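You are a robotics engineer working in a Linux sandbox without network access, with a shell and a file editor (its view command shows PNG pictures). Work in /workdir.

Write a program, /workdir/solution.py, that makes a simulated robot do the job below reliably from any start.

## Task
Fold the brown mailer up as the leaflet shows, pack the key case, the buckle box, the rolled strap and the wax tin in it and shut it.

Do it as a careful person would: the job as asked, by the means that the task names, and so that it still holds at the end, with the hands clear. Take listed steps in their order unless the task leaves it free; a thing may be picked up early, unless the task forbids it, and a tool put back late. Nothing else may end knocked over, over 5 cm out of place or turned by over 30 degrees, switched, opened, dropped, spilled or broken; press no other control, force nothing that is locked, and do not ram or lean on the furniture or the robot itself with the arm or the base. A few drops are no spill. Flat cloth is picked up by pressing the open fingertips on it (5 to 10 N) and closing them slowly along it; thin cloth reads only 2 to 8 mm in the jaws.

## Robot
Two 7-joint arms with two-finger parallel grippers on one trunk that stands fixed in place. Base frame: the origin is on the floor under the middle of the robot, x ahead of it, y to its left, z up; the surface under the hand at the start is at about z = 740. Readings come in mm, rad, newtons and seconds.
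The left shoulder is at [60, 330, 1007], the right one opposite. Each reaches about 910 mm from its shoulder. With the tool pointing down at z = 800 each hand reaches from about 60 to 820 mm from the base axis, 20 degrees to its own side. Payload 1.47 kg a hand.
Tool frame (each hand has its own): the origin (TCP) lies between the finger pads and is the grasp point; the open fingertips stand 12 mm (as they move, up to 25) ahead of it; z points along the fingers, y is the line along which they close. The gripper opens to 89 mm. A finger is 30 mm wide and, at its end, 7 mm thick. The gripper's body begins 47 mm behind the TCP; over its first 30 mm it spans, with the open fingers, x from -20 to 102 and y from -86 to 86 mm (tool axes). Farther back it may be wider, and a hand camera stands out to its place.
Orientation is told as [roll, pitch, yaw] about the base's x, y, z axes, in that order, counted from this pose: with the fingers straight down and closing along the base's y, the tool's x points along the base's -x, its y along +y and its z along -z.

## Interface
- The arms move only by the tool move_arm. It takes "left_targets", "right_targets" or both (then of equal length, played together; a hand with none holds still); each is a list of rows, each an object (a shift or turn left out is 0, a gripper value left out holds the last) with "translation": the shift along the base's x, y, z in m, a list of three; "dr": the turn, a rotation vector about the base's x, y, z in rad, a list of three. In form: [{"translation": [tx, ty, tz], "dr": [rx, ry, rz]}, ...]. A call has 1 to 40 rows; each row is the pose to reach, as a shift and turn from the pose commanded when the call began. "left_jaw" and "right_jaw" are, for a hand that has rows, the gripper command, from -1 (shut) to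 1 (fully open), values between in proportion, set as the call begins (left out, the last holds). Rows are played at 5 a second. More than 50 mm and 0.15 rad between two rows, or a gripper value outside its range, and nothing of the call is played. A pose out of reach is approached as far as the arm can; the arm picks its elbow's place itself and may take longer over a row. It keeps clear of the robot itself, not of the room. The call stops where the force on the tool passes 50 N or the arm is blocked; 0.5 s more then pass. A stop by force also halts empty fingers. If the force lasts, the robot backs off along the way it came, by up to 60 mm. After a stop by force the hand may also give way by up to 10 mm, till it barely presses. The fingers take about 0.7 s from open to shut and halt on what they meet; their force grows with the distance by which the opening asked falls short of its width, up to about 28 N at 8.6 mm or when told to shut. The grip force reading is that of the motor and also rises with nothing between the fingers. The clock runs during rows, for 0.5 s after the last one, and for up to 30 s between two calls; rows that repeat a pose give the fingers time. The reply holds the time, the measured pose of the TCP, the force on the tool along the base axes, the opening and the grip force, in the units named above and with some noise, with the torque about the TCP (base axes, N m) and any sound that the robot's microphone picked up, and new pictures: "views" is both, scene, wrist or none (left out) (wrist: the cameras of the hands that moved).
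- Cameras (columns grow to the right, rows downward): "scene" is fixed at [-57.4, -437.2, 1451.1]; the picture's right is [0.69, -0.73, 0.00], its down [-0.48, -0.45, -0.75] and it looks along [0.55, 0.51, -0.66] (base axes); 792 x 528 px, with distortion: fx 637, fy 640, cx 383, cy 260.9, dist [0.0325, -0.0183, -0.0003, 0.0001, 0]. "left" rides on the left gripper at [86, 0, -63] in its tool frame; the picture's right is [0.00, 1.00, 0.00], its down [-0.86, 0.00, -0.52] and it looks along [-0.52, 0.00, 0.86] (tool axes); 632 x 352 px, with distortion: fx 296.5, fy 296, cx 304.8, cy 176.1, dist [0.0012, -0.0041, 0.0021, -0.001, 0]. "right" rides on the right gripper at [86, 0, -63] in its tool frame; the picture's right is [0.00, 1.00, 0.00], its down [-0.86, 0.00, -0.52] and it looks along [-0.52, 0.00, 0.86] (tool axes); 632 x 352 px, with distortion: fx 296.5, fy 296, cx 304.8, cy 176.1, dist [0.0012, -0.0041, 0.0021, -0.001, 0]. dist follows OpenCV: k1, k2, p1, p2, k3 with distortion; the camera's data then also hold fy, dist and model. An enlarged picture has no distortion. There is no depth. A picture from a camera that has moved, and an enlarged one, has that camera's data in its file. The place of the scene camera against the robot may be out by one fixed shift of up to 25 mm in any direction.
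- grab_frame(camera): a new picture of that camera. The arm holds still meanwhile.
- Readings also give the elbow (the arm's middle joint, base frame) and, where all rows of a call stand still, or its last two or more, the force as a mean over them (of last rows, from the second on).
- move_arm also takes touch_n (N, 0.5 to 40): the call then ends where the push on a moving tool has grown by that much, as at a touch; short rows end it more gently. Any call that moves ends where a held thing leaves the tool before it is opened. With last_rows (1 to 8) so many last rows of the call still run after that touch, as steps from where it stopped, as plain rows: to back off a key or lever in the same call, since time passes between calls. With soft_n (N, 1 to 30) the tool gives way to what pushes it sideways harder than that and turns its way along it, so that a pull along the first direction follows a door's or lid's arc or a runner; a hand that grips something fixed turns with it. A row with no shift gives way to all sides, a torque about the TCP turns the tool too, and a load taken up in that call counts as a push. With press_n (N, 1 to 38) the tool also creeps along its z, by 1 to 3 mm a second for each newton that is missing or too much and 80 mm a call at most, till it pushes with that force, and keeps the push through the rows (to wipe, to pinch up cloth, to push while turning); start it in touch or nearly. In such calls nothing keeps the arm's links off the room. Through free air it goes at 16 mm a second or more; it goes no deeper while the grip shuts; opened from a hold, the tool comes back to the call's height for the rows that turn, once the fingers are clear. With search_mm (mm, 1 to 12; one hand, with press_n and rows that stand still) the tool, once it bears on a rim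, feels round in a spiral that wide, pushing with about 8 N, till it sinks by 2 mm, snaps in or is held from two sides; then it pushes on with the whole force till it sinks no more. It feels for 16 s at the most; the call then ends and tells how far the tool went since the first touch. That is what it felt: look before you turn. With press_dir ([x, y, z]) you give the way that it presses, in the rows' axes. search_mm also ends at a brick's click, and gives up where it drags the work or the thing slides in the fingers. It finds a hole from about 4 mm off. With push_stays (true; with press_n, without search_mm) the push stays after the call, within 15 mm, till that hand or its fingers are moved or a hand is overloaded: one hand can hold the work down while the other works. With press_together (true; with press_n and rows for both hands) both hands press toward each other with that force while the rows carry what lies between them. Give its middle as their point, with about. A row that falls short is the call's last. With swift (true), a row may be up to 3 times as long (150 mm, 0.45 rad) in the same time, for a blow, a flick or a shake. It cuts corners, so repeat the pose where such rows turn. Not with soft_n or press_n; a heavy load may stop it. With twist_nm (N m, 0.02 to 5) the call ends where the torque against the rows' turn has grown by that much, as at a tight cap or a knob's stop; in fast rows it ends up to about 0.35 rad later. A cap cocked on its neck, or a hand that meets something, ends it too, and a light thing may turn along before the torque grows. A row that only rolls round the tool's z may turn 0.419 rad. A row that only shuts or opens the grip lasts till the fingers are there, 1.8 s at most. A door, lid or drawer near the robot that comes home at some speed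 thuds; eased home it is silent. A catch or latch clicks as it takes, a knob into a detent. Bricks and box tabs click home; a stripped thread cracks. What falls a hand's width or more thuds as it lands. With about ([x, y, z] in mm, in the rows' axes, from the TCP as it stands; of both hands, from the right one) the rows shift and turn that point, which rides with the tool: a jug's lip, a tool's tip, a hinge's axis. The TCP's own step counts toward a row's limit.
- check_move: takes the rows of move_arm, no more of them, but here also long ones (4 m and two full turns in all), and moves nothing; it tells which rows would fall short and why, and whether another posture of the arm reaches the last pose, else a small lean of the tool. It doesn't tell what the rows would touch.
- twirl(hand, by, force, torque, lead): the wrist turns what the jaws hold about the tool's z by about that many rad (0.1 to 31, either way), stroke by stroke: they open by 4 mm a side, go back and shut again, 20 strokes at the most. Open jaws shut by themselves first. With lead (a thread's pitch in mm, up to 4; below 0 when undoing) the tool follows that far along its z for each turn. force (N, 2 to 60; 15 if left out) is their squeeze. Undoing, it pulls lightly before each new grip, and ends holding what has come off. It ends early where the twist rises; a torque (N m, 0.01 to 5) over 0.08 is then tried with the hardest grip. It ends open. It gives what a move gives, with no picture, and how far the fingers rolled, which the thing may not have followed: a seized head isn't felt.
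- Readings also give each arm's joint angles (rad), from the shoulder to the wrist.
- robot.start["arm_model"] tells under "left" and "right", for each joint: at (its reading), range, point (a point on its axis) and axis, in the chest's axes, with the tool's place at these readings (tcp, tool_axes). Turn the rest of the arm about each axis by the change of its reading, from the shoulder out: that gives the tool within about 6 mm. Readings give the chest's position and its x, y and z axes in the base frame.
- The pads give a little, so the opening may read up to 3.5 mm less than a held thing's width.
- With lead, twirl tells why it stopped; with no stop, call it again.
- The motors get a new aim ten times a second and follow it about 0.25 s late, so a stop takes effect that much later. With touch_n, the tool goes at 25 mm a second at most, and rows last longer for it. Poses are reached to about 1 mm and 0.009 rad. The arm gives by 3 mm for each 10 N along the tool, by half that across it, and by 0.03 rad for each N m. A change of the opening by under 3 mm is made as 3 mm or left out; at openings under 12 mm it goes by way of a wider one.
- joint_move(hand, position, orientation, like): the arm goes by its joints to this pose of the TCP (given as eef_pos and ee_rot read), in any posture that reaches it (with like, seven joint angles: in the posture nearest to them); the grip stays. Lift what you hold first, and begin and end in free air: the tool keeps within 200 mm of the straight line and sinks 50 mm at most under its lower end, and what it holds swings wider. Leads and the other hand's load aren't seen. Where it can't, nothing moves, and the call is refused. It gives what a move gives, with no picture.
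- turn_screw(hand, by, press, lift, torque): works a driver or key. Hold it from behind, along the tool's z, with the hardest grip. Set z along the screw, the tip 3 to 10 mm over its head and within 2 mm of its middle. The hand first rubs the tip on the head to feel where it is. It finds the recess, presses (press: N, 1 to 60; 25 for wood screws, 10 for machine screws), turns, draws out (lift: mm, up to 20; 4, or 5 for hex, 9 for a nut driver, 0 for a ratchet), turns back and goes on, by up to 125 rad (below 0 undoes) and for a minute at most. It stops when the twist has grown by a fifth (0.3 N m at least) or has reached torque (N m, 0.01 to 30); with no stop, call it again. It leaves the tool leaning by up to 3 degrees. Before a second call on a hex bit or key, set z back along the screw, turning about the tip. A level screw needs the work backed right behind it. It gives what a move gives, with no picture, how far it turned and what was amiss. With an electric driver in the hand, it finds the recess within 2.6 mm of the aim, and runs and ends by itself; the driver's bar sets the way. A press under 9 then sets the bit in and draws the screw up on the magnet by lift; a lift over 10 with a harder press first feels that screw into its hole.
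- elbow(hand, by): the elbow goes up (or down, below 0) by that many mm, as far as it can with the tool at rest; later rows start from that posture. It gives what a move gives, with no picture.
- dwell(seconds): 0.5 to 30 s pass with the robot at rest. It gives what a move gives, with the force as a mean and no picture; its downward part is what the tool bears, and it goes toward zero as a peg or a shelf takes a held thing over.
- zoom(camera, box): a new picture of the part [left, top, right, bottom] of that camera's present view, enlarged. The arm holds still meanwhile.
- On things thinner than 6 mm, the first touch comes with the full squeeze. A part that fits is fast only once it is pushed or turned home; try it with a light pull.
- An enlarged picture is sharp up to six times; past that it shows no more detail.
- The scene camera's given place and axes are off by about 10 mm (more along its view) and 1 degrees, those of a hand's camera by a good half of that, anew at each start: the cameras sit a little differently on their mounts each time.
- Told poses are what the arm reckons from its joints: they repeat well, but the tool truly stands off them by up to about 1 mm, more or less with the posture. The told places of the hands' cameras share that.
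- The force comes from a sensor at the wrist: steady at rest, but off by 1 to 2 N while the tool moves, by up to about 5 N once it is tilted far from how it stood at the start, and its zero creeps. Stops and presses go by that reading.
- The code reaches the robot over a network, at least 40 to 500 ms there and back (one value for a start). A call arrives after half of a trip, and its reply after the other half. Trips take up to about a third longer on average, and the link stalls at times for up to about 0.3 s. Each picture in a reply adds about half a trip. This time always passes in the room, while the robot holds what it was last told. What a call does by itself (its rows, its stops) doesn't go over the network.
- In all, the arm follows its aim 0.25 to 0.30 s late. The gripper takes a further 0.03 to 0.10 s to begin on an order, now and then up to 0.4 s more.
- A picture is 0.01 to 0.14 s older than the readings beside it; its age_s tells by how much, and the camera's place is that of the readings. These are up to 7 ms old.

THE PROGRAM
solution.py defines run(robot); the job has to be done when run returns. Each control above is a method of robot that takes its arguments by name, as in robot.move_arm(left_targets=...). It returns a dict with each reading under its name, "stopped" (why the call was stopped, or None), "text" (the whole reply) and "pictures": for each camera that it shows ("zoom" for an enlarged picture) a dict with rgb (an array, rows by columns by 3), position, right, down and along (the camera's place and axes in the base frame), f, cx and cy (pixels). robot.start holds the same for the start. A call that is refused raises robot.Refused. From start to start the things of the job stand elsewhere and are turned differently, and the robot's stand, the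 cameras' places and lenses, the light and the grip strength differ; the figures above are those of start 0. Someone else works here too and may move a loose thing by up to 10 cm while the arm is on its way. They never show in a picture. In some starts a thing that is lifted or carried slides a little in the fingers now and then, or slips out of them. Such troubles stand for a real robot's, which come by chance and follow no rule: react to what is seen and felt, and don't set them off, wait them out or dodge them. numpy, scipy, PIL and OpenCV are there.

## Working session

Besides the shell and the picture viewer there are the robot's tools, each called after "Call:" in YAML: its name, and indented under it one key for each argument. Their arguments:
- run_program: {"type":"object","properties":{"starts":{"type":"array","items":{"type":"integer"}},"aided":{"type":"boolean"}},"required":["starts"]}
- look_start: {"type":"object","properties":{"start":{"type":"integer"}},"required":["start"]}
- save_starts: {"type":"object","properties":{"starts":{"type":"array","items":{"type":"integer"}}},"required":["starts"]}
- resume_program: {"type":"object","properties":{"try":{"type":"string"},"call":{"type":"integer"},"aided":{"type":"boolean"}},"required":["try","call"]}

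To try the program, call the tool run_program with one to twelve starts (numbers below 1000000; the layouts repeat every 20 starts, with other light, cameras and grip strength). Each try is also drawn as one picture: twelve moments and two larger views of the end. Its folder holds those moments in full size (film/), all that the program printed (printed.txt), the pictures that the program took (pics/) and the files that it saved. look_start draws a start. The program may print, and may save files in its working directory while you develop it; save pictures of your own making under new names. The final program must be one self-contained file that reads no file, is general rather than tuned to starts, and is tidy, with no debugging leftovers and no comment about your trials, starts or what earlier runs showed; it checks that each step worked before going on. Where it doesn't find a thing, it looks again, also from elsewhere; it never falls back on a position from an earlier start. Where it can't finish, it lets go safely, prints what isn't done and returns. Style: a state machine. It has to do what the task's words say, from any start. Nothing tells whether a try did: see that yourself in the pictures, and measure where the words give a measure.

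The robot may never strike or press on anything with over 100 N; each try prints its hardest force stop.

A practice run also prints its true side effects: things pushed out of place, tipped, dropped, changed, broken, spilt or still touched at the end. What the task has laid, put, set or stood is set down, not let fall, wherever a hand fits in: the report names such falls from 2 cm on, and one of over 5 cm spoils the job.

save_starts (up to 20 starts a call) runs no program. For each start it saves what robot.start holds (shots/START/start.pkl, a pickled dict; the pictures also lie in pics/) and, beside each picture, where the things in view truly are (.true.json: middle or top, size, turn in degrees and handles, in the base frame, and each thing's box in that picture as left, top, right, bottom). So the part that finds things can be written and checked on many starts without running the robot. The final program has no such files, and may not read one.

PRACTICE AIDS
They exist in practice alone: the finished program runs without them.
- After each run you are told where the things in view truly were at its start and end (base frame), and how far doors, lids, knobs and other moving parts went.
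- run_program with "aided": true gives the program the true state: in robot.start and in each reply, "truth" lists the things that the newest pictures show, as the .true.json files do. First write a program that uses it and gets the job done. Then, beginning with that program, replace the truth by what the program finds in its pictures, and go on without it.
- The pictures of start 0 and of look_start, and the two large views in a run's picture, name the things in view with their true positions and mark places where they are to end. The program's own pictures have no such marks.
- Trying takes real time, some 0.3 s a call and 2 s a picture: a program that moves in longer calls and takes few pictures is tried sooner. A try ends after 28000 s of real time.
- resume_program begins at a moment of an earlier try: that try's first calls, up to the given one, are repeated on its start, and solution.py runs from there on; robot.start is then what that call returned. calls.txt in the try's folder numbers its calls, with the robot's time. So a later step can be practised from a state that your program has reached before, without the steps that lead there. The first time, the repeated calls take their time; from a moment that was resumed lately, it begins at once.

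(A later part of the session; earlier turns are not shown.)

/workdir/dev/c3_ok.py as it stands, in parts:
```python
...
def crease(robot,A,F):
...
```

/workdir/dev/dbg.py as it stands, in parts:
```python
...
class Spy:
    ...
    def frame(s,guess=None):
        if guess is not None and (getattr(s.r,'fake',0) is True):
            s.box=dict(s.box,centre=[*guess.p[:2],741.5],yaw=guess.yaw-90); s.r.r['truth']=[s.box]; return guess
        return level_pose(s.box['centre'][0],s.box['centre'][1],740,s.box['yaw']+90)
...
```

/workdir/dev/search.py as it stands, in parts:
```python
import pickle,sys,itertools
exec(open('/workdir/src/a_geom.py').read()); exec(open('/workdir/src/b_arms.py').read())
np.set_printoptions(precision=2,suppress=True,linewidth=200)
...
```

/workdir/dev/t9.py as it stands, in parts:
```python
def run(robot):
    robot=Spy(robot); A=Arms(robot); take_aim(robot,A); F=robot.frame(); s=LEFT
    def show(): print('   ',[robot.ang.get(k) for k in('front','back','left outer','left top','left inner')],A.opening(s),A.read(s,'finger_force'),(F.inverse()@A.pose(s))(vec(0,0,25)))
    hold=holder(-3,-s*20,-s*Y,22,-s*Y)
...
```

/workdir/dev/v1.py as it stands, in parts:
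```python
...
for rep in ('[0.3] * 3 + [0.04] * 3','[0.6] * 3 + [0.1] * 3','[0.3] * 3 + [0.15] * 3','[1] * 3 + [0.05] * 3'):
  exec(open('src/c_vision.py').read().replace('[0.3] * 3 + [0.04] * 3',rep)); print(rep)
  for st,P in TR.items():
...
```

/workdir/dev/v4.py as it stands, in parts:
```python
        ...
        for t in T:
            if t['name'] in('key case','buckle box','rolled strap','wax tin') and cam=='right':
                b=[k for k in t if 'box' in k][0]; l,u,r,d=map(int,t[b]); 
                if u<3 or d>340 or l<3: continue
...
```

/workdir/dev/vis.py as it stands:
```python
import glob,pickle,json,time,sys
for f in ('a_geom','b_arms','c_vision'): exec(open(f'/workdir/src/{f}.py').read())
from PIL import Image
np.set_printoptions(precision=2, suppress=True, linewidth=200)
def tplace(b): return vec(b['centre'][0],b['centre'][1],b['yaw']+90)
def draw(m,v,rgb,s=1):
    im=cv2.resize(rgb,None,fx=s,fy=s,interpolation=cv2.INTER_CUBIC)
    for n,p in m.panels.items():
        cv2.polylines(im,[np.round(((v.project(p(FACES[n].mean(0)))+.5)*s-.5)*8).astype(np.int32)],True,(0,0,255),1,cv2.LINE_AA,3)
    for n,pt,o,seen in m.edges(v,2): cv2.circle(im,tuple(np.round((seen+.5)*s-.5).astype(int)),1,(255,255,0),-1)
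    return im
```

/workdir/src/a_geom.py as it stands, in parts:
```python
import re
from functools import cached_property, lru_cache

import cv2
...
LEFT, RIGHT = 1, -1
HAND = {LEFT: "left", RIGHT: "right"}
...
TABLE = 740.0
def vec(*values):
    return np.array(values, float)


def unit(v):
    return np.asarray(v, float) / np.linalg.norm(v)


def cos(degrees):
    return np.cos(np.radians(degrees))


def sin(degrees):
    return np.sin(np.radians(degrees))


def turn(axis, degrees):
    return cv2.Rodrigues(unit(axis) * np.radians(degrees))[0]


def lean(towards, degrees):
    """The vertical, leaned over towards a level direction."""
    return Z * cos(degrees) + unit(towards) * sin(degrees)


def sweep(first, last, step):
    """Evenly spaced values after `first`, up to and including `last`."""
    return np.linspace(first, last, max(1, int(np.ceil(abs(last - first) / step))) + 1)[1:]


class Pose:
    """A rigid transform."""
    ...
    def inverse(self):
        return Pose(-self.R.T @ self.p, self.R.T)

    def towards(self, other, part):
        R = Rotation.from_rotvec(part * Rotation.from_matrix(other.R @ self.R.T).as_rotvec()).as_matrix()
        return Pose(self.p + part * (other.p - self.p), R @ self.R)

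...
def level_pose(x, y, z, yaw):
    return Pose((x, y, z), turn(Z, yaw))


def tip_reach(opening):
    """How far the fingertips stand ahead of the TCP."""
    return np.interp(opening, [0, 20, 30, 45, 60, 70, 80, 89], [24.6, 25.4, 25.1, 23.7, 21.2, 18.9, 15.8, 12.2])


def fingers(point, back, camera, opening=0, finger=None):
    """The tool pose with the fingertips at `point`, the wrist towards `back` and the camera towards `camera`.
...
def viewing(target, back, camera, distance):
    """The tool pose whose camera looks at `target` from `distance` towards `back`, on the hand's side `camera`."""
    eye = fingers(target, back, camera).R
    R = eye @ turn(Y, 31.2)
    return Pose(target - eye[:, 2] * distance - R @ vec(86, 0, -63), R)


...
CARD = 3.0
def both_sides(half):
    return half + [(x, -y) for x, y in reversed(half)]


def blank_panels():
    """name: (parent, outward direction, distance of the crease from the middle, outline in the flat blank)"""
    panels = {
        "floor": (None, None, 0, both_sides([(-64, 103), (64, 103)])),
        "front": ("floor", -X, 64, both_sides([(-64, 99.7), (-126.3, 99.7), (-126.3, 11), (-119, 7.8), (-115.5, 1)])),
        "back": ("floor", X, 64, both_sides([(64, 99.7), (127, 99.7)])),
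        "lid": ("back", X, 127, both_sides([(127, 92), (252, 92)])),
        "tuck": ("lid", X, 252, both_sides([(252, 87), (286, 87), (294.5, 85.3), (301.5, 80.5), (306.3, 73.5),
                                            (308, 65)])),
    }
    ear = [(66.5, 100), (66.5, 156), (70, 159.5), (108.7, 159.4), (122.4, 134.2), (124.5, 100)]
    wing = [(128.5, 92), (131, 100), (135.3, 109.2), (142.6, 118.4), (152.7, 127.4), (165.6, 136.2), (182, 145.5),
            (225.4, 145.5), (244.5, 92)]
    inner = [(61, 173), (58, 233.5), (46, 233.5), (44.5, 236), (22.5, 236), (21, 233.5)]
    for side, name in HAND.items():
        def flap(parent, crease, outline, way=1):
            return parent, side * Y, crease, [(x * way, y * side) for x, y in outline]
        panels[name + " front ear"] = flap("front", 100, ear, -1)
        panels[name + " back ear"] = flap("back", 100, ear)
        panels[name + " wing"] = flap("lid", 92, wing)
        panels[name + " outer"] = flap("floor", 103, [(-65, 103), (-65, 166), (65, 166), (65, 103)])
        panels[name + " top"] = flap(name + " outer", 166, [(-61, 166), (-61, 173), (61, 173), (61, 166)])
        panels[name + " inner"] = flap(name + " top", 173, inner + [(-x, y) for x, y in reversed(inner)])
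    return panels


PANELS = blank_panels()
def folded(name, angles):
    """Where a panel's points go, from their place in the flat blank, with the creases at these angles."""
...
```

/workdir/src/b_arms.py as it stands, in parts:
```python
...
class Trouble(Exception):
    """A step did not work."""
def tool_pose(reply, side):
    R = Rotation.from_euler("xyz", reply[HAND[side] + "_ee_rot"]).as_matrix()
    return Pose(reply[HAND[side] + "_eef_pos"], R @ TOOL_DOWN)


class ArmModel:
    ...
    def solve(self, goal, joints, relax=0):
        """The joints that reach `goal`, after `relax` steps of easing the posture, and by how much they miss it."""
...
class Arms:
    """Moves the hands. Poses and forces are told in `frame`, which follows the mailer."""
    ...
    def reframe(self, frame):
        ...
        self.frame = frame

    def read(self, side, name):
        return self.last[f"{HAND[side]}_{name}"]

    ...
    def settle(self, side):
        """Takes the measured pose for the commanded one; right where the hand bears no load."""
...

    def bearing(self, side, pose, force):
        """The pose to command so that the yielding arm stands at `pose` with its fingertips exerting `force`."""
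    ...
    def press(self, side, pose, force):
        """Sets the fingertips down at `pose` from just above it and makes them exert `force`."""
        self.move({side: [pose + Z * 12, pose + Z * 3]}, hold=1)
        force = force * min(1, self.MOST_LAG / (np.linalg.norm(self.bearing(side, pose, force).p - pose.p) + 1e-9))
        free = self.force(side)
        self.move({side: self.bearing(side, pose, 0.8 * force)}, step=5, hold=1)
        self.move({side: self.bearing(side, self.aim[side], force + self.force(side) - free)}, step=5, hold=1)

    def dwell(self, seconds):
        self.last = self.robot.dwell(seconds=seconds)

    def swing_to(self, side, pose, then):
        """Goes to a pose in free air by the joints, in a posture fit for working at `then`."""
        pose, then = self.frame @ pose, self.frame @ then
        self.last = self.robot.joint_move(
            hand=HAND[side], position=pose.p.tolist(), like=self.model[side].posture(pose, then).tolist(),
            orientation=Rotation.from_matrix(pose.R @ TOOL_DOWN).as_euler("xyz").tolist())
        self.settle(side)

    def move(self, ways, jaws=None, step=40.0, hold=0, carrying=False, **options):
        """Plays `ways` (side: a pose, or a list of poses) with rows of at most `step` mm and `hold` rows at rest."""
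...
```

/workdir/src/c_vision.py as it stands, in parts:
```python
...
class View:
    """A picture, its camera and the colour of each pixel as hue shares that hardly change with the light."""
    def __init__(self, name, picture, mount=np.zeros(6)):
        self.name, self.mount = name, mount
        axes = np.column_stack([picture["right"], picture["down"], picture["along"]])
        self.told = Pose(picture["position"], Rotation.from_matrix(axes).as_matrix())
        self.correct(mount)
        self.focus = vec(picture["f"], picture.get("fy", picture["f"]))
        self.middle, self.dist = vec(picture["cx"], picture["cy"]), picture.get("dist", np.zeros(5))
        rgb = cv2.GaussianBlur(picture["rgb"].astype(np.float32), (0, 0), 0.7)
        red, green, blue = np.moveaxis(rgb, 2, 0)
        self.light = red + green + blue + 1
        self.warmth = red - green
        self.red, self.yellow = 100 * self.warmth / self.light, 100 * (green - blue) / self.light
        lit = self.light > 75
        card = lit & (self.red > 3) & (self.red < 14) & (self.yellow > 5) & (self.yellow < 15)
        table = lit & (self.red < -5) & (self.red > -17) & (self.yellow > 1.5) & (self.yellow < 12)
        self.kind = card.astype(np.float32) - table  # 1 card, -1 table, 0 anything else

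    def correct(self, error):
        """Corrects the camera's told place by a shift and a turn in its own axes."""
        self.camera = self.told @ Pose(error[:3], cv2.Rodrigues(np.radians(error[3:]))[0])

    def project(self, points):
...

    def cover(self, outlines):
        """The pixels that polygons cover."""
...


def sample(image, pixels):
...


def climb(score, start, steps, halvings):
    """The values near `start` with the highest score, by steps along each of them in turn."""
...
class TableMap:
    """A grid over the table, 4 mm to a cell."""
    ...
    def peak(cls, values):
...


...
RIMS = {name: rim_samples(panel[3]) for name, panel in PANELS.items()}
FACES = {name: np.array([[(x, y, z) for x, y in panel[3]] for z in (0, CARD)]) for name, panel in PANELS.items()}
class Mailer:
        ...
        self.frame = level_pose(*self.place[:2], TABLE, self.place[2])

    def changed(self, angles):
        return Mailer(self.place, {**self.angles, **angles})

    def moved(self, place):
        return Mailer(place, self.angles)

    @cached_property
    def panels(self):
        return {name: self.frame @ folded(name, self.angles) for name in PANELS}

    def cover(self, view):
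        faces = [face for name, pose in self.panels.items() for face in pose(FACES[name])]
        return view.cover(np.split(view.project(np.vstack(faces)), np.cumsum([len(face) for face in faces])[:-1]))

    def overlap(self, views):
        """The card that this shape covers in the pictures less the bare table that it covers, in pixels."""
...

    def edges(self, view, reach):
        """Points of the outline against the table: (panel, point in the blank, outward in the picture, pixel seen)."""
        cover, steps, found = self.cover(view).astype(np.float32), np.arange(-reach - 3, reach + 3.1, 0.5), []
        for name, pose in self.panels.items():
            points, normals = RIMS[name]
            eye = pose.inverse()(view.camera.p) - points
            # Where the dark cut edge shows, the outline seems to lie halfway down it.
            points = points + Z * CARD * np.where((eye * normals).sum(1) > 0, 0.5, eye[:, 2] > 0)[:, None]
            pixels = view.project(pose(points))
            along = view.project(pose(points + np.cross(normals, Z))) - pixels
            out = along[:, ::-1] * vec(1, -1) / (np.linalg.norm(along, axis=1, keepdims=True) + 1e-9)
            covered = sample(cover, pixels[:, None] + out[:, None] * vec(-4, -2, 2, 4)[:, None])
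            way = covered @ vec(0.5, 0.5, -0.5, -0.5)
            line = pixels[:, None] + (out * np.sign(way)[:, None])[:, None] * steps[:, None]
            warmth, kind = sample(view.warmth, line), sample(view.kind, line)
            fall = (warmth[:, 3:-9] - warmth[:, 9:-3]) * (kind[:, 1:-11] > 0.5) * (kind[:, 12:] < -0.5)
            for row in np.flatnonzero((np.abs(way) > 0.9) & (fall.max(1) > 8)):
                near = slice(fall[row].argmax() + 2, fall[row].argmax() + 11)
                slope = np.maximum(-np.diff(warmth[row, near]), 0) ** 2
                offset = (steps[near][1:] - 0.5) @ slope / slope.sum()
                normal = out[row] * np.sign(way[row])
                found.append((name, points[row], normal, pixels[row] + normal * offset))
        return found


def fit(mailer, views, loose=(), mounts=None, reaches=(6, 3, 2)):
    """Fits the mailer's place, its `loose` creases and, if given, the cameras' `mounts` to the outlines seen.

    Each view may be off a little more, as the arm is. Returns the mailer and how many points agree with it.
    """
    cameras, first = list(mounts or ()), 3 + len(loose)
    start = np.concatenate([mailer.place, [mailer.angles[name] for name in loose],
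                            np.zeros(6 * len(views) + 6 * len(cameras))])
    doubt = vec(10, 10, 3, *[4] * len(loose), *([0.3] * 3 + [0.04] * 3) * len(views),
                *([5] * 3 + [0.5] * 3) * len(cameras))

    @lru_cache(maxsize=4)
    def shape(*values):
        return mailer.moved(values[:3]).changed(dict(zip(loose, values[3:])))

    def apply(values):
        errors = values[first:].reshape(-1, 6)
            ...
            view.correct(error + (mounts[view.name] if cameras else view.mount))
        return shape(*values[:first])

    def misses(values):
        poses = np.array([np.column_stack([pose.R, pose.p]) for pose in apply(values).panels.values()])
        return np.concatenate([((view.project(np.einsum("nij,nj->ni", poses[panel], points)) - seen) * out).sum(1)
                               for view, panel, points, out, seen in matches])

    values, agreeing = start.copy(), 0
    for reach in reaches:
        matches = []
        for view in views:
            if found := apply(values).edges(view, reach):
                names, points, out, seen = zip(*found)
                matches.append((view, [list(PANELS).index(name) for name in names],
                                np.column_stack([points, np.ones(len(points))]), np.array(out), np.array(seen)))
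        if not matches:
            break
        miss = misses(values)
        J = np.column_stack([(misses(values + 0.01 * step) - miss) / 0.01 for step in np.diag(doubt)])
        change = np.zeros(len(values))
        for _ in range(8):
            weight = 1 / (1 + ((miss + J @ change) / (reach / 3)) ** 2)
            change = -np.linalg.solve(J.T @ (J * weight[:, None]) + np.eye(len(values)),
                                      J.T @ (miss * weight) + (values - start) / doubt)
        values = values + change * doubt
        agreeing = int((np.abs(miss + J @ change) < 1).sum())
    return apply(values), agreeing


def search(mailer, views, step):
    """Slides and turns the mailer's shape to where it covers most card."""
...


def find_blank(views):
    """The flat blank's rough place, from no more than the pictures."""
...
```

```bash
cd /workdir; python3 -c "
import json
T=json.load(open('shots/0/pics/000_right.true.json'))
print([t for t in T['things'] if t['name'] in ('key case','spares board')])"; cat runs/047_start11/pics/296_right.json
```

```text
[{'name': 'key case', 'centre': [448.0, -215.0, 758.0], 'size': [75.0, 50.0, 19.0], 'yaw': -54.0, 'tilt': 0, 'foot_top_z': [749.0, 768.0], 'box': [314, 98, 376, 154]}, {'name': 'spares board', 'centre': [432.0, -280.0, 744.0], 'size': [180.0, 190.0, 9.0], 'yaw': -54.0, 'tilt': 0, 'foot_top_z': [740.0, 749.0], 'box': [205, 11, 386, 190]}]
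{"position": [370.8, 180.7, 904.6], "right": [-0.3113, 0.9503, -0.0037], "down": [0.6916, 0.2291, 0.685], "along": [0.6517, 0.2107, -0.7285], "f": 296.5, "cx": 304.8, "cy": 176.1, "fy": 296.0, "dist": [0.0012, -0.0041, 0.0021, -0.001, 0], "model": "radial", "age_s": 0.034}
```

```bash
cd /workdir; sed -i "s/and cam=='right':/and cam=='right' and 'box' in t:/; s/b=\[k for k in t if 'box' in k\]\[0\];/b='box';/" dev/v4.py; python3 dev/v4.py
```

```text
table 40
  min [-13.42 -12.45 -11.23   1.66   2.28   3.   210.26]
  med [-11.45 -10.41  -9.     5.09   5.84   6.65 250.29]
  max [ -9.08  -7.99  -6.73   8.26   8.9    9.7  317.85]
key case 15
  min [ 18.6   19.46  20.44   6.88   7.13   7.41 350.75]
  med [ 22.89  23.88  24.42   8.92   9.23   9.49 443.12]
  max [ 25.14  25.55  25.97  10.33  10.62  10.85 514.42]
buckle box 14
  min [ -1.12  -0.89  -0.52  -1.85  -1.26  -0.96 535.19]
  med [ -0.18   0.07   0.26   0.82   1.07   1.25 677.62]
  max [  0.84   0.94   1.18   1.7    1.86   2.25 753.63]
rolled strap 15
  min [  9.47  43.44  45.78  -9.75  -8.93   5.97 278.61]
  med [ 13.09  45.35  47.88  -7.85  -6.68   7.9  340.  ]
  max [ 18.09  46.93  49.46  -6.87  -5.86  10.65 404.32]
wax tin 17
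  min [-27.92 -17.09  -7.67   1.81   4.36   7.31 287.69]
  med [-21.8  -13.22  -6.25   4.78   9.05  15.05 399.49]
  max [-12.18  -7.58  -3.86   6.96  13.31  18.56 502.33]
case 25.2 8.8 309.0
tin -29.3 22.0 163.0
strap 49.6 -7.3 234.0
buckle 0.6 2.8 431.0
floor 6.6 8.7 218.0
wall 11.2 9.0 163.0
back 9.1 8.6 199.0
```

```bash
cd /workdir; python3 - <<'E'
import re
s=open('src/a_geom.py').read()
s=s.replace("from functools import cached_property, lru_cache\n","from collections import Counter, namedtuple\nfrom functools import cached_property, lru_cache, partial\n")
s+='''

# ---------------------------------------------------------------- the goods
# spot: where a thing is set down in the box (x, y, yaw); pushed: the y to which it is then pushed, clear of the hand.

Good = namedtuple("Good", "length width height colour spot pushed grip_height")
GOODS = {
    "key case": Good(75, 50, 19, lambda red, yellow, light: (red > 16) & (red < 34) & (yellow > 3), (15, -26, 0), -58, 4),
    "buckle box": Good(60, 40, 20, lambda red, yellow, light: (abs(red) < 3) & (abs(yellow - 1.5) < 4) & (light > 200),
                       (-19, 30, 0), 63, 4),
    "rolled strap": Good(52, 52, 20, lambda red, yellow, light: (red > 25) & (yellow < 2), (28, 14, -12), None, 4),
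    "wax tin": Good(44, 44, 18, lambda red, yellow, light: (yellow - red > 23) & (red < -12), (-24, 5, 0), None, 8),
}


def corners(good):
    """Points round the foot and the top of a thing, in its own frame."""
    if good.length == good.width:
        ring = [(good.width / 2 * cos(a), good.width / 2 * sin(a)) for a in range(0, 360, 15)]
    else:
        ring = both_sides([(-good.length / 2, good.width / 2), (good.length / 2, good.width / 2)])
    return np.array([(x, y, z) for z in (0, good.height) for x, y in ring])
'''
open('src/a_geom.py','w').write(s)

s=open('src/c_vision.py').read()
s=s.replace('''        self.red, self.yellow = 100 * self.warmth / self.light, 100 * (green - blue) / self.light
        lit = self.light > 75
        card = lit & (self.red > 3) & (self.red < 14) & (self.yellow > 5) & (self.yellow < 15)
        table = lit & (self.red < -5) & (self.red > -17) & (self.yellow > 1.5) & (self.yellow < 12)
''','''        self.red, self.yellow = 100 * self.warmth / self.light, 100 * (green - blue) / self.light
        self.lit = self.light > 75
        table = self.lit & (abs(self.red + 10.5) < 6) & (abs(self.yellow - 6) < 7)
        if table.mean() > 0.05:  # the green table serves as a colour card
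            self.red -= np.median(self.red[table]) + 10.5
            self.yellow -= np.median(self.yellow[table]) - 6
        card = self.lit & (self.red > 2.5) & (self.red < 15) & (self.yellow > 4.5) & (self.yellow < 15)
        table = self.lit & (abs(self.red + 10.5) < 5.5) & (abs(self.yellow - 6) < 5.5)
''')
s=s.replace("*([0.3] * 3 + [0.04] * 3) * len(views)","*([0.6] * 3 + [0.1] * 3) * len(views)")
open('src/c_vision.py','w').write(s)
E
sed -n '/^def fit/,/^def search/p' src/c_vision.py | head -5; python3 - <<'E'
import pickle
st=pickle.load(open('/workdir/shots/0/start.pkl','rb'))
print(st['arm_model']['left']['range'], st['arm_model']['right']['range'])
for n in range(20):
    st=pickle.load(open(f'/workdir/shots/{n}/start.pkl','rb')); print(n,st['chest position'],st['left_eef_pos'],st['right_eef_pos'],[round(v) for v in st['pictures']['scene']['position']])
E
```

```text
def fit(mailer, views, loose=(), mounts=None, reaches=(6, 3, 2)):
    """Fits the mailer's place, its `loose` creases and, if given, the cameras' `mounts` to the outlines seen.

    Each view may be off a little more, as the arm is. Returns the mailer and how many points agree with it.
    """
[[-3.05433, 3.05433], [-2.02458, 2.05949], [-3.05433, 3.05433], [-0.05236, 3.15905], [-3.05433, 3.05433], [-1.65806, 3.10669], [-3.05433, 3.05433]] [[-3.05433, 3.05433], [-2.02458, 2.05949], [-3.05433, 3.05433], [-0.05236, 3.15905], [-3.05433, 3.05433], [-1.65806, 3.10669], [-3.05433, 3.05433]]
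0 [-0.1, -0.2, 1007.0] [373.7, 117.6, 1072.7] [372.7, -274.6, 1080.8] [-57, -437, 1451]
1 [0.0, 0.1, 1007.1] [443.0, 134.1, 992.7] [546.4, -269.5, 999.6] [509, 631, 1554]
2 [-0.1, -0.0, 1007.0] [385.4, 70.4, 1062.4] [386.1, -256.2, 1082.8] [169, 567, 1497]
3 [0.0, 0.0, 1007.1] [437.9, 150.6, 1033.9] [427.1, -177.5, 1019.5] [95, 1032, 1594]
4 [0.0, 0.2, 1006.8] [480.9, 232.8, 985.8] [427.9, -176.0, 1015.3] [-888, 1498, 2010]
5 [-0.0, -0.0, 1006.9] [408.4, 218.1, 1083.9] [484.1, -203.5, 988.9] [84, 854, 1393]
6 [-0.2, -0.1, 1006.8] [437.1, 152.1, 987.3] [492.5, -272.3, 1014.4] [266, 664, 1434]
7 [0.1, -0.1, 1006.8] [415.3, 204.1, 1017.4] [442.0, -136.2, 1003.0] [-107, 1006, 1630]
8 [-0.2, -0.1, 1007.0] [431.3, 167.7, 1054.0] [574.8, -323.4, 1022.3] [47, -257, 1640]
9 [-0.1, -0.3, 1006.9] [420.9, 194.3, 1063.0] [426.2, -180.4, 1017.2] [-17, 714, 1448]
10 [-0.0, 0.1, 1007.0] [427.1, 177.9, 1073.2] [418.8, -195.6, 1068.7] [135, 637, 1458]
11 [-0.1, -0.1, 1007.0] [417.5, 199.8, 1044.0] [473.3, -263.0, 1007.8] [530, 801, 1386]
12 [0.1, -0.1, 1007.0] [425.1, 183.4, 1050.3] [606.6, -271.1, 995.4] [284, -417, 1656]
13 [-0.0, 0.0, 1006.9] [432.5, 164.5, 1053.3] [464.6, -175.0, 990.8] [242, 785, 1393]
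14 [0.0, 0.0, 1007.1] [405.3, 223.0, 1058.4] [374.2, -115.9, 1065.9] [128, 815, 1390]
15 [-0.0, -0.0, 1007.1] [448.4, 113.7, 1000.8] [412.9, -208.6, 1082.5] [-303, 961, 2093]
16 [0.1, -0.1, 1007.1] [459.2, 59.4, 987.2] [398.8, -307.7, 1063.1] [306, 1012, 1580]
17 [0.1, -0.0, 1007.0] [464.6, 262.6, 1029.0] [431.0, -169.4, 1047.3] [21, -245, 1514]
18 [0.0, 0.2, 1007.0] [417.1, 200.2, 1076.3] [445.8, -124.9, 1057.4] [-156, 1031, 1504]
19 [-0.0, 0.0, 1007.1] [370.4, 126.4, 1077.7] [432.8, -164.0, 995.3] [438, 826, 1381]
```

```bash
cd /workdir; python3 - <<'E'
s=open('src/c_vision.py').read()
s=s.replace('''    def edges(self, view, reach):''','''    def misfit(self, views):
        """The share of bare table among the pixels that this shape covers."""
        kinds = np.concatenate([view.kind[self.cover(view) > 0] for view in views])
        return (np.sum(kinds < 0) + 100) / (np.sum(kinds != 0) + 100)

    def edges(self, view, reach):''')
s=s.replace('''def fit(mailer, views, loose=(), mounts=None, reaches=(6, 3, 2)):
    """Fits the mailer's place, its `loose` creases and, if given, the cameras' `mounts` to the outlines seen.

    Each view may be off a little more, as the arm is. Returns the mailer and how many points agree with it.
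    """
    cameras, first = list(mounts or ()), 3 + len(loose)
''','''def fit(mailer, views, mounts=None, reaches=(14, 6, 3, 2)):
    """Fits the mailer's place, its loose creases and, if given, the cameras' `mounts` to the outlines seen.

    Each view may be off a little more, as the arm is. Returns the mailer and how unsure its place is, in mm.
    """
    loose = mailer.loose()
    cameras, first = list(mounts or ()), 3 + len(loose)
''')
s=s.replace("*[4] * len(loose),","*loose.values(),")
s=s.replace("values, agreeing = start.copy(), 0","values, spread = start.copy(), doubt")
s=s.replace('''            change = -np.linalg.solve(J.T @ (J * weight[:, None]) + np.eye(len(values)),
                                      J.T @ (miss * weight) + (values - start) / doubt)
        values = values + change * doubt
        agreeing = int((np.abs(miss + J @ change) < 1).sum())
    return apply(values), agreeing
''','''            covariance = np.linalg.inv(J.T @ (J * weight[:, None]) + np.eye(len(values)))
            change = -covariance @ (J.T @ (miss * weight) + (values - start) / doubt)
        values, spread = values + change * doubt, np.sqrt(np.diag(covariance)) * doubt
    return apply(values), max(spread[:3] * vec(1, 1, 2.5))
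''')
s=s.replace('''    @cached_property
    def panels(self):''','''    def loose(self):
        """The creases that stand free, and by how many degrees each may be off."""
        play = {name: 4 for name, angle in self.angles.items() if abs(angle) > 4}
        if "back" in play:
            play.update(dict.fromkeys(("lid", "tuck", "left wing", "right wing"), 4))
        for name in HAND.values():
            if self.angles[name + " inner"] > 85:
                play = {crease: off for crease, off in play.items() if not crease.startswith(name) or "wing" in crease}
                play.update(front=1, back=1)
        return play

    @cached_property
    def panels(self):''')
s+='''

class Room:
    """How far each spot on the table is from anything that stands on it, and from its front edge."""

    def __init__(self, views, blank):
        points = TableMap.points(TABLE)
        bare = np.any([sample(view.kind, view.project(points)) < -0.9 for view in views], axis=0)
        free = bare.astype(np.uint8)
        for name, pose in blank.panels.items():
            outline = np.round(TableMap.cells(pose(FACES[name][0]))).astype(np.int32)
            cv2.polylines(cv2.fillPoly(free, [outline], 1), [outline], True, 1, 3)
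        labels = cv2.connectedComponents(cv2.morphologyEx(free, cv2.MORPH_CLOSE, np.ones((3, 3))))[1]
        free = labels == labels[tuple(TableMap.cells(blank.frame.p).astype(int)[::-1])]
        hull = cv2.convexHull(np.argwhere(bare & free)[:, ::-1].astype(np.int32))
        inland = np.cumsum(cv2.fillConvexPoly(np.zeros(TableMap.SHAPE, np.uint8), hull, 1), axis=0)
        self.clear, self.inland = self.depth(free | (inland < 8)), self.depth(inland > 0)

    @staticmethod
    def depth(region):
        """How deep each cell lies in the region; below zero outside it."""
        inside, outside = (cv2.distanceTransform(part.astype(np.uint8), cv2.DIST_L2, 5) for part in (region, ~region))
        return (inside - outside) * TableMap.CELL

    def choose(self, start, station):
        """The place near the station's own that has the room it needs, also on the way there from `start`."""
        def lack(depth, place, points):
            cells = TableMap.cells(level_pose(*place[:2], TABLE, place[2])(points))
            return max(0, 15 - sample(depth, cells[None]).min()) ** 2

        def score(place):
            off = (place - station.place) / np.where(place < station.place, station.below, station.above)
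            return -(off @ off + lack(self.inland, place, station.on_table) + lack(self.clear, place, station.needs)
                     + sum(lack(self.clear, start + (place - start) * part, station.sweeps) / 4 for part in (.3, .5, .7)))

        return max((climb(score, first, (16, 16, 4), 3) for first in (station.place, start)), key=lambda f: f[1])[0]


def good_pixels(good, view):
    """1 where the picture shows the thing's colour or its print, -1 elsewhere, 0 where it is too dark to tell."""
    mask = (view.lit & good.colour(view.red, view.yellow, view.light)).astype(np.uint8)
    mask = cv2.morphologyEx(mask, cv2.MORPH_OPEN, np.ones((2, 2)))
    cv2.drawContours(mask, cv2.findContours(mask, cv2.RETR_EXTERNAL, cv2.CHAIN_APPROX_SIMPLE)[0], -1, 1, cv2.FILLED)
    return np.where(mask, 1, -1.0 * view.lit).astype(np.float32)


def fit_good(good, views, guess, steps=(8, 8, 4, 8)):
    """The pose near `guess` (by x, y, z and yaw) that fits the thing's outlines, and the least share that agrees."""
    pixels, points = [good_pixels(good, view) for view in views], corners(good)

    def covered(values):
        pose = guess @ level_pose(*values)
        for view, image in zip(views, pixels):
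            outline = cv2.convexHull(view.project(pose(points)).astype(np.float32))[:, 0]
            yield image[view.cover([outline]) > 0].sum(), cv2.contourArea(outline)

    steps = vec(*steps) * vec(1, 1, 1, good.length != good.width)
    values = climb(lambda values: sum(hits for hits, _ in covered(values)), np.zeros(4), steps, 4)[0]
    return guess @ level_pose(*values), min(hits / area for hits, area in covered(values))


def find_good(good, view, near):
    """The pose of a thing on the table or the board, from one picture of the region `near` it, or None."""
    points = TableMap.points(TABLE + good.height)
    seen = np.maximum(sample(good_pixels(good, view), view.project(points)), 0)
    blob = np.subtract(*(cv2.GaussianBlur(seen, (0, 0), size / TableMap.CELL) for size in (12, 30)))
    blob *= np.exp(-(np.linalg.norm(points[..., :2] - near[:2], axis=2) / 300) ** 2)
    for _ in range(3):
        spot = TableMap.peak(blob)
        fits = [fit_good(good, [view], level_pose(*spot, TABLE + 5, yaw), (8, 8, 0, 16))
                for yaw in ((0, 60, 120) if good.length != good.width else (0,))]
        pose, share = max(fits, key=lambda f: f[1])
        ring = pose(corners(good) * vec(1.35, 1.35, 0) + Z * good.height)
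        if share > 0.7 and np.mean(sample(seen, TableMap.cells(ring)[None])) < 0.3:
            return pose
        blob[np.linalg.norm(points[..., :2] - spot, axis=2) < 45] = 0
    return None
'''
open('src/c_vision.py','w').write(s)

s=open('src/b_arms.py').read()
s=s.replace('''        self.move({side: self.bearing(side, self.aim[side], force + self.force(side) - free)}, step=5, hold=1)
''','''        self.move({side: self.bearing(side, self.aim[side], force + self.force(side) - free)}, step=5, hold=1)
        if (free - self.force(side)) @ force < 0.4 * force @ force:
            raise Trouble(f"the {HAND[side]} hand found nothing to press on")

    def grip(self, sides, thinnest, thickest):
        """Shuts the fingers and checks what is between them."""
        self.move({side: self.aim[side] for side in sides}, dict.fromkeys(sides, 0), hold=3)
        for side in sides:
            if not thinnest < self.opening(side) < thickest:
                raise Trouble(f"the {HAND[side]} hand holds {self.opening(side):.1f} mm")

    def open(self, side, opening):
        self.move({side: self.aim[side]}, {side: opening}, hold=2)
''')
open('src/b_arms.py','w').write(s)
E
cat > src/d_poses.py <<'E'

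# ---------------------------------------------------------------- where the hands go
# Tool poses in the mailer's frame. `angle` is that of the crease being folded.

PRY_OPENING = 60


def lowest(pose):
    """The height of the lowest corner of the closed fingertips."""
    return pose([(a * x, b * y, tip_reach(0) - z) for a in (1, -1) for b in (1, -1)
                 for x, y, z in ((15.5, 7, 0), (8.5, 13, 8))])[:, 2].min()


def standing(x, y, towards, tilt, camera):
    """Closed fingers that stand on the flat card."""
    pose = fingers(vec(x, y, 0), lean(towards, tilt), camera)
    return pose + Z * (CARD - lowest(pose))


def touching(panel, point, back, camera):
    """Closed fingers whose tips touch the outside of a panel at a point of the blank."""
    pose = fingers(panel(point), back, camera)
    across = pose.R[:, :2]
    return pose - across @ (vec(15.5, 8) * np.tanh(3 * panel.R[:, 2] @ across))


def above(pose, height=130):
    return pose + Z * max(0, height - pose.p[2])


def post(side):
    """From where a hand's camera sees the whole mailer."""
    return viewing(vec(20, 0, 20), lean(vec(-0.15, side, 0), 40), side * Y, 440)


def in_notch(side, gap, height):
    """Closed fingers in one of two opposite notches of the flat blank."""
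    return fingers(vec(side * (80.5 + gap), side * (166.5 + gap), height), Z, X)


def on_floor(side):
    return standing(-3, side * 50, side * Y, 20, side * Y)


def at_wing_edge(angle, radius=171, under=0, tilt=6):
    """One finger at the far edge of the left wing, which lifts the lid and the back wall, or `under` mm past it."""
    slant = turn(Z, np.degrees(np.arctan(0.355 * max(cos(angle), 0))))
    point = vec(64 + radius * cos(angle) + 1.5 * sin(angle), 116, 1.5 + radius * sin(angle) - 1.5 * cos(angle))
    back = turn(X, -np.interp(angle, [20, 70], [0, 15])) @ lean(slant @ X, tilt)
    return fingers(point - back * under, back, slant @ Y, PRY_OPENING, slant @ X)


def behind_lid(angle):
    return at_wing_edge(angle, 170, np.interp(angle, [20, 100], [22, 16]), np.interp(angle, [40, 90, 150], [15, 6, 14]))


def at_front_edge(angle, radius=62, under=0, tilt=7):
    """One finger at the free edge of the front wall, or `under` mm past it."""
    wall = vec(-cos(angle), 0, sin(angle))
    point = vec(-64, 62, 1.5) + wall * radius - 1.5 * vec(sin(angle), 0, cos(angle))
    back = turn(X, np.interp(angle, [30, 90], [0, 10])) @ lean(-X, tilt)
    return fingers(point - (back if angle < 90 + tilt else wall) * under, back, -Y, PRY_OPENING, -X)


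def on_front_wall(angle):
    return touching(folded("front", {"front": angle}), vec(-117, 62, 0), turn(X, 10) @ lean(-X, 20), -Y)


def on_ear(side, wall, wall_angle, angle, radius=42, gap=0):
    ear, back = f"{HAND[side]} {wall} ear", wall == "back"
    panel = folded(ear, {wall: wall_angle, ear: angle})
    out = turn(Z, side * back * np.interp(angle, [-20, 40, 130], [-20, 0, 32])) @ (side * Y)
    point = vec(76 if back else -82, side * (100 + radius), -gap)
    pose = touching(panel, point, lean(out, 33), out)
    pose.p[2] = fingers(panel(point), lean(out, 33), out).p[2]
    return pose + Z * max(0, 7 - lowest(pose))


def over_ear(side, wall, angle, gap=0):
    """Closed fingers on the upper edge of an ear that is folded in; pressing it down draws its wall upright."""
    ear, way = f"{HAND[side]} {wall} ear", 1 if wall == "back" else -1
    point = folded(ear, {wall: angle, ear: 84})(vec(way * (117.5 + gap), side * 142.5, 1.5))
    return fingers(point, lean(-X, 18), side * Y) + Z * (2.5 if wall == "back" else 4)


def at_side_edge(side, angle):
    """Closed fingers at the front edge of a side flap."""
    return fingers(vec(-75.5, side * (103 + 102 * cos(angle)), 102 * sin(angle)), Z, X)


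def across_side(side, out, height, tilt=0, opening=0, finger=None, pitch=17):
    """Fingers that close across a side wall."""
    return fingers(vec(-30, side * out, height), turn(X, -side * tilt) @ lean(-X, pitch), X, opening, finger)


def under_side(side, angle, radius=113):
    return across_side(side, 107 + radius * cos(angle) + 9 * sin(angle), 1.5 + radius * sin(angle) - 9 * cos(angle),
                       35, 0, -side * Y, np.interp(angle, [20, 70], [0, 17]))


def rolling(side, angle, opening, tilt, outer=86):
    """Open fingers, the inner one on the inner wall, which has been rolled over by `angle`."""
    name, half = HAND[side], (angle + 90 - outer) / 2
    panel = folded(name + " inner", {name + " outer": outer, name + " top": half, name + " inner": half})
    R, normal = across_side(side, 0, 0, tilt).R, panel.R[:, 2]
    inward = R[:, 1] * np.sign(R[:, 1] @ (-side * Y))
    point = panel(vec(0, side * 219, -15.5 * abs(R[:, 0] @ normal) - max(0, 7 * inward @ normal)))
    return across_side(side, side * point[1], point[2], tilt, opening, -side * Y)


def on_good(good):
    """The grip on a thing, in its own frame; it leans away from the lid the more, the nearer the thing goes to it."""
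    pitch = np.interp(good.spot[0], [-10, 27], [0, 17])
    return fingers(vec(0, 0, good.grip_height + 15.5 * sin(pitch)), lean(-X, pitch), -X, good.width)


def beside_good(good, y, height):
    """Fingers that push a thing along the box's floor, when its middle is at `y`."""
    x, pitch = max(good.spot[0], -16), np.interp(good.spot[0], [-16, 15], [0, 12])
    y -= np.sign(good.pushed) * (good.width / 2 + 15.5)
    return fingers(vec(x, y, height + 15 * sin(pitch)), lean(-X, pitch), Y, 16)


def lid_panel(name, lid, angle=0):
    return folded(name, {name: angle, "back": 89.6, "lid": lid})


def on_wing(side, angle, lid=0, tilt=2, out=0):
    back = X * cos(tilt) + side * Y * sin(tilt)
    return lid_panel(HAND[side] + " wing", lid, angle) @ fingers(vec(213, side * 125, 1.5) + back * out, back, -side * Y)


def on_lid(angle, radius, y, gap=0):
    back = lean(X, np.interp(angle, [45, 70], [15, 0]))
    return touching(lid_panel("lid", angle), vec(127 + radius, y, -gap), back, -Y)


def behind_box(gap=0):
    return fingers(vec(80.5 + gap, -25, 42), turn(X, -33) @ lean(X, 12), X, 56)


def on_tuck(lid, angle, out=0):
    """Fingers that pinch the tuck from its right end."""
    return lid_panel("tuck", lid, angle) @ fingers(vec(293, -62 - out, 1.5), -Y, -X)


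def astride_tuck(lid, angle, radius, opening=54):
    """Open fingers astride the tuck's crease: one tip on the tuck at `radius`, the other on the lid."""
    extra = CARD / 2 * np.tan(np.radians(angle / 2))
    along = np.sqrt(opening ** 2 - ((radius + extra) * sin(angle)) ** 2) - (radius + extra) * cos(angle) - extra
    front = lid_panel("tuck", lid, angle)(vec(252 + radius, -25, 0))
    rear = lid_panel("lid", lid)(vec(252 - along, -25, 0))
    return fingers((front + rear) / 2, np.cross(rear - front, Y), -Y, opening)


# Where the mailer is worked on: the place wished for (x, y, yaw), how readily it yields below and above that, the
# points that sweep the table on the way there, those that need free room there and those that must be over the table.
Station = namedtuple("Station", "place below above sweeps needs on_table")


def station(place, below, above, panels, hands, on_table):
    sweeps = np.vstack([RIMS[name][0] for name in PANELS if any(word in name for word in panels)])
    hands, on_table = (np.array([(x, y, 0) for x, y in points], float) for points in (hands, on_table))
    return Station(vec(*place), vec(*below), vec(*above), sweeps, np.vstack([sweeps, hands]), on_table)


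FOR_WALLS = station((440, 205, 18), (6, 14, 2), (20, 12, 2), PANELS, [(265, 130), (250, 160)], [(-130, 45), (-130, 80)])
FOR_SIDES = station((470, 210, 18), (8, 10, 1.5), (8, 6, 1.5), ("floor", "outer", "inner"),
                    both_sides([(-50, 255), (-10, 255)]), both_sides([(-85, 205)]))
FOR_LID = station((500, 150, 22), (8, 6, 1), (6, 6, 1), ("floor",), both_sides([(210, 60)]), both_sides([(-64, 103)]))
E
cat > src/e_job.py <<'E'

# ---------------------------------------------------------------- the job


class Job:
    """A state machine: the first state whose aim is not met is the one that runs.

    Each state looks before it touches anything. If the mailer is not as the last state should have left it, or
    something does not feel right, the hands withdraw, the mailer is measured anew and the states take it from there.
    """

    TRIES = 4

    def __init__(self, robot):
        self.robot, self.arms = robot, Arms(robot)
        self.mounts = {name: np.zeros(6) for name in HAND.values()}
        self.mailer = self.room = None
        self.places = {}  # the place chosen for each station
        self.unseen = {}  # the former angle of each crease that was folded since the last look
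        self.goods, self.packed, self.held = {}, set(), None
        self.board = vec(470, -210)
        self.checked = set()

    def states(self):
        """name: (what it does, whether its aim is met)"""
        def over(least, *creases):
            return self.mailer is not None and all(self.mailer.angles[name] > least for name in creases)

        def at(station):
            place = self.places.get(id(station))
            return place is not None and (abs(self.mailer.place - place) < (25, 25, 5)).all()

        formed, winged = over(85, "left inner", "right inner"), over(80, "left wing", "right wing") and over(30, "lid")
        states = {
            "survey the table": (self.survey, self.room is not None),
            "place the blank": (self.drag, at(FOR_WALLS) or over(6, "back")),
            "raise the back wall": (self.back_wall, over(60, "back")),
            "raise the front wall": (self.front_wall, over(75, "front")),
            "place it for the sides": (partial(self.shift, FOR_SIDES), at(FOR_SIDES) or formed)}
        for side, name in HAND.items():
            states[f"fold the {name} ears in"] = partial(self.ears, side), over(60, name + " front ear", name + " back ear")
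        for side, name in HAND.items():
            states[f"lift the {name} side"] = partial(self.lift_side, side), over(10, name + " outer")
            states[f"roll the {name} side in"] = partial(self.roll_side, side), over(85, name + " inner")
        states["place it for packing"] = partial(self.shift, FOR_LID), at(FOR_LID) or winged
        for name in GOODS:
            states[f"pack the {name}"] = partial(self.pack, name), name in self.packed
        states.update({
            "check the goods": (self.check_goods, "goods" in self.checked),
            "fold the wings in": (self.wings, winged),
            "fold the tuck": (self.crease_tuck, over(35, "tuck")),
            "shut the lid": (self.shut, over(85, "lid")),
            "check the box": (self.check_box, "box" in self.checked)})
        return states

    def undone(self):
        return [name for name, (_, met) in self.states().items() if not met]

    def run(self):
        tries, lost = Counter(), False
        while (undone := self.undone()) and max(tries.values(), default=0) < self.TRIES:
            state = "recover" if lost else undone[0]
            try:
                (self.recover if lost else self.states()[state][0])()
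                tries[state] += state in self.undone()
                lost = False
            except (Trouble, self.robot.Refused) as trouble:
                print(f"{state}: {trouble}")
                tries[state] += 1
                lost = True
        if undone:
            self.withdraw()
            print("Not done: " + ", ".join(undone))

    # ------------------------------------------------------------ looking

    def view(self, name):
        picture = self.robot.grab_frame(camera=name)["pictures"][name]
        return View(name, picture, self.mounts.get(name, np.zeros(6)))

    def views(self):
        return [self.view(name) for name in self.mounts]

    def adopt(self, mailer):
        self.mailer = mailer
        self.arms.reframe(mailer.frame)

    def expect(self, angles):
        """Notes how creases should now stand; the next look checks it."""
        self.unseen = {**{name: self.mailer.angles[name] for name in angles}, **self.unseen}
        self.mailer = self.mailer.changed(angles)

    def look(self):
        """Measures the mailer from where the hands are, and checks that it has the shape expected."""
        views = self.views()
        mailer, unsure = fit(self.mailer, views)
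        if unsure > 2 or mailer.misfit(views) > 0.04:
            raise Trouble("the mailer is not as expected")
        for name, former in self.unseen.items():
            if mailer.changed({name: former}).overlap(views) > mailer.overlap(views) + 300:
                raise Trouble(f"the {name} crease did not fold")
        self.unseen = {}
        self.adopt(mailer)

    def look_from(self, side, pose):
        self.arms.swing_to(side, pose, pose)
        self.arms.dwell(0.5)
        return self.view(HAND[side])

    def survey(self):
        """Finds the blank, sets the hands' cameras true on its outline and maps the free table."""
        scene = [self.view("scene")]
        middle = find_blank(scene + self.views()).frame(vec(60, 0, 0))
        self.arms.reframe(level_pose(np.clip(middle[0], 440, 520), np.clip(middle[1], 150, 240), TABLE, 15))
        views = [self.look_from(side, post(side)) for side in HAND]
        for side in HAND:
            views.append(self.look_from(side, viewing(np.zeros(3), lean(side * Y, 12), X, 400)))
            views.append(self.look_from(side, viewing(np.zeros(3), lean(side * Y, 8), -side * Y, 440)))
            self.arms.swing_to(side, post(side), post(side))
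        mounts = dict(self.mounts)
        mailer, unsure = fit(find_blank(views[:2]), views, mounts, (14, 12, 5, 2))
        if unsure > 2 or mailer.misfit(views) > 0.04:
            raise Trouble("the blank was not found")
        self.mounts, self.room = mounts, Room(views, mailer)
        self.adopt(mailer)

    def measure(self):
        """Measures the mailer's place and shape anew, from both posts."""
        views = [self.look_from(side, post(side)) for side in HAND]
        mailer = max((search(self.mailer.moved(self.mailer.place + (x, y, 0)), views, 16)
                      for x, y in ((0, 0), (70, 0), (-70, 0), (0, 70), (0, -70))), key=lambda m: m.overlap(views))
        for _ in range(2):
            for name in PANELS:
                if name in self.unseen:
                    now = mailer.angles[name]
                    mailer = max((mailer.changed({name: angle}) for angle in (now, *np.arange(-20, 96, 4))),
                                 key=lambda m: m.overlap(views) + 60 * (m.angles[name] == now))
            mailer = search(mailer, views, 4)
        mailer, unsure = fit(mailer, views)
        if unsure > 2 or mailer.misfit(views) > 0.08:
            raise Trouble("the mailer was not found")
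        self.unseen = {}
        self.adopt(mailer)

    def withdraw(self):
        """Lets go and takes both hands up and out to their sides."""
        arms = self.arms
        for side in HAND:
            arms.settle(side)
        if self.held:
            self.set_down(arms.aim[RIGHT].p[2] - 20)
        for side in HAND:
            if 1.5 < arms.opening(side) < 25:
                arms.open(side, arms.opening(side) + 12)
        back = {side: aim - aim.R[:, 2] * 45 for side, aim in arms.aim.items() if aim.p[2] < 260}
        if back:
            arms.move(back, step=15)
            arms.move({side: [above(pose, 200), Pose((-30, side * 270, 220), pose.R)] for side, pose in back.items()})

    def recover(self):
        if self.mailer is not None:
            self.withdraw()
            self.measure()

    def approach(self, goals, jaws):
        """Takes the hands round the outside to above their goals, looks, and lowers them there."""
        arms = self.arms
        aside = {side: vec(-30, side * 270, above(goal).p[2] + 40) for side, goal in goals.items()}
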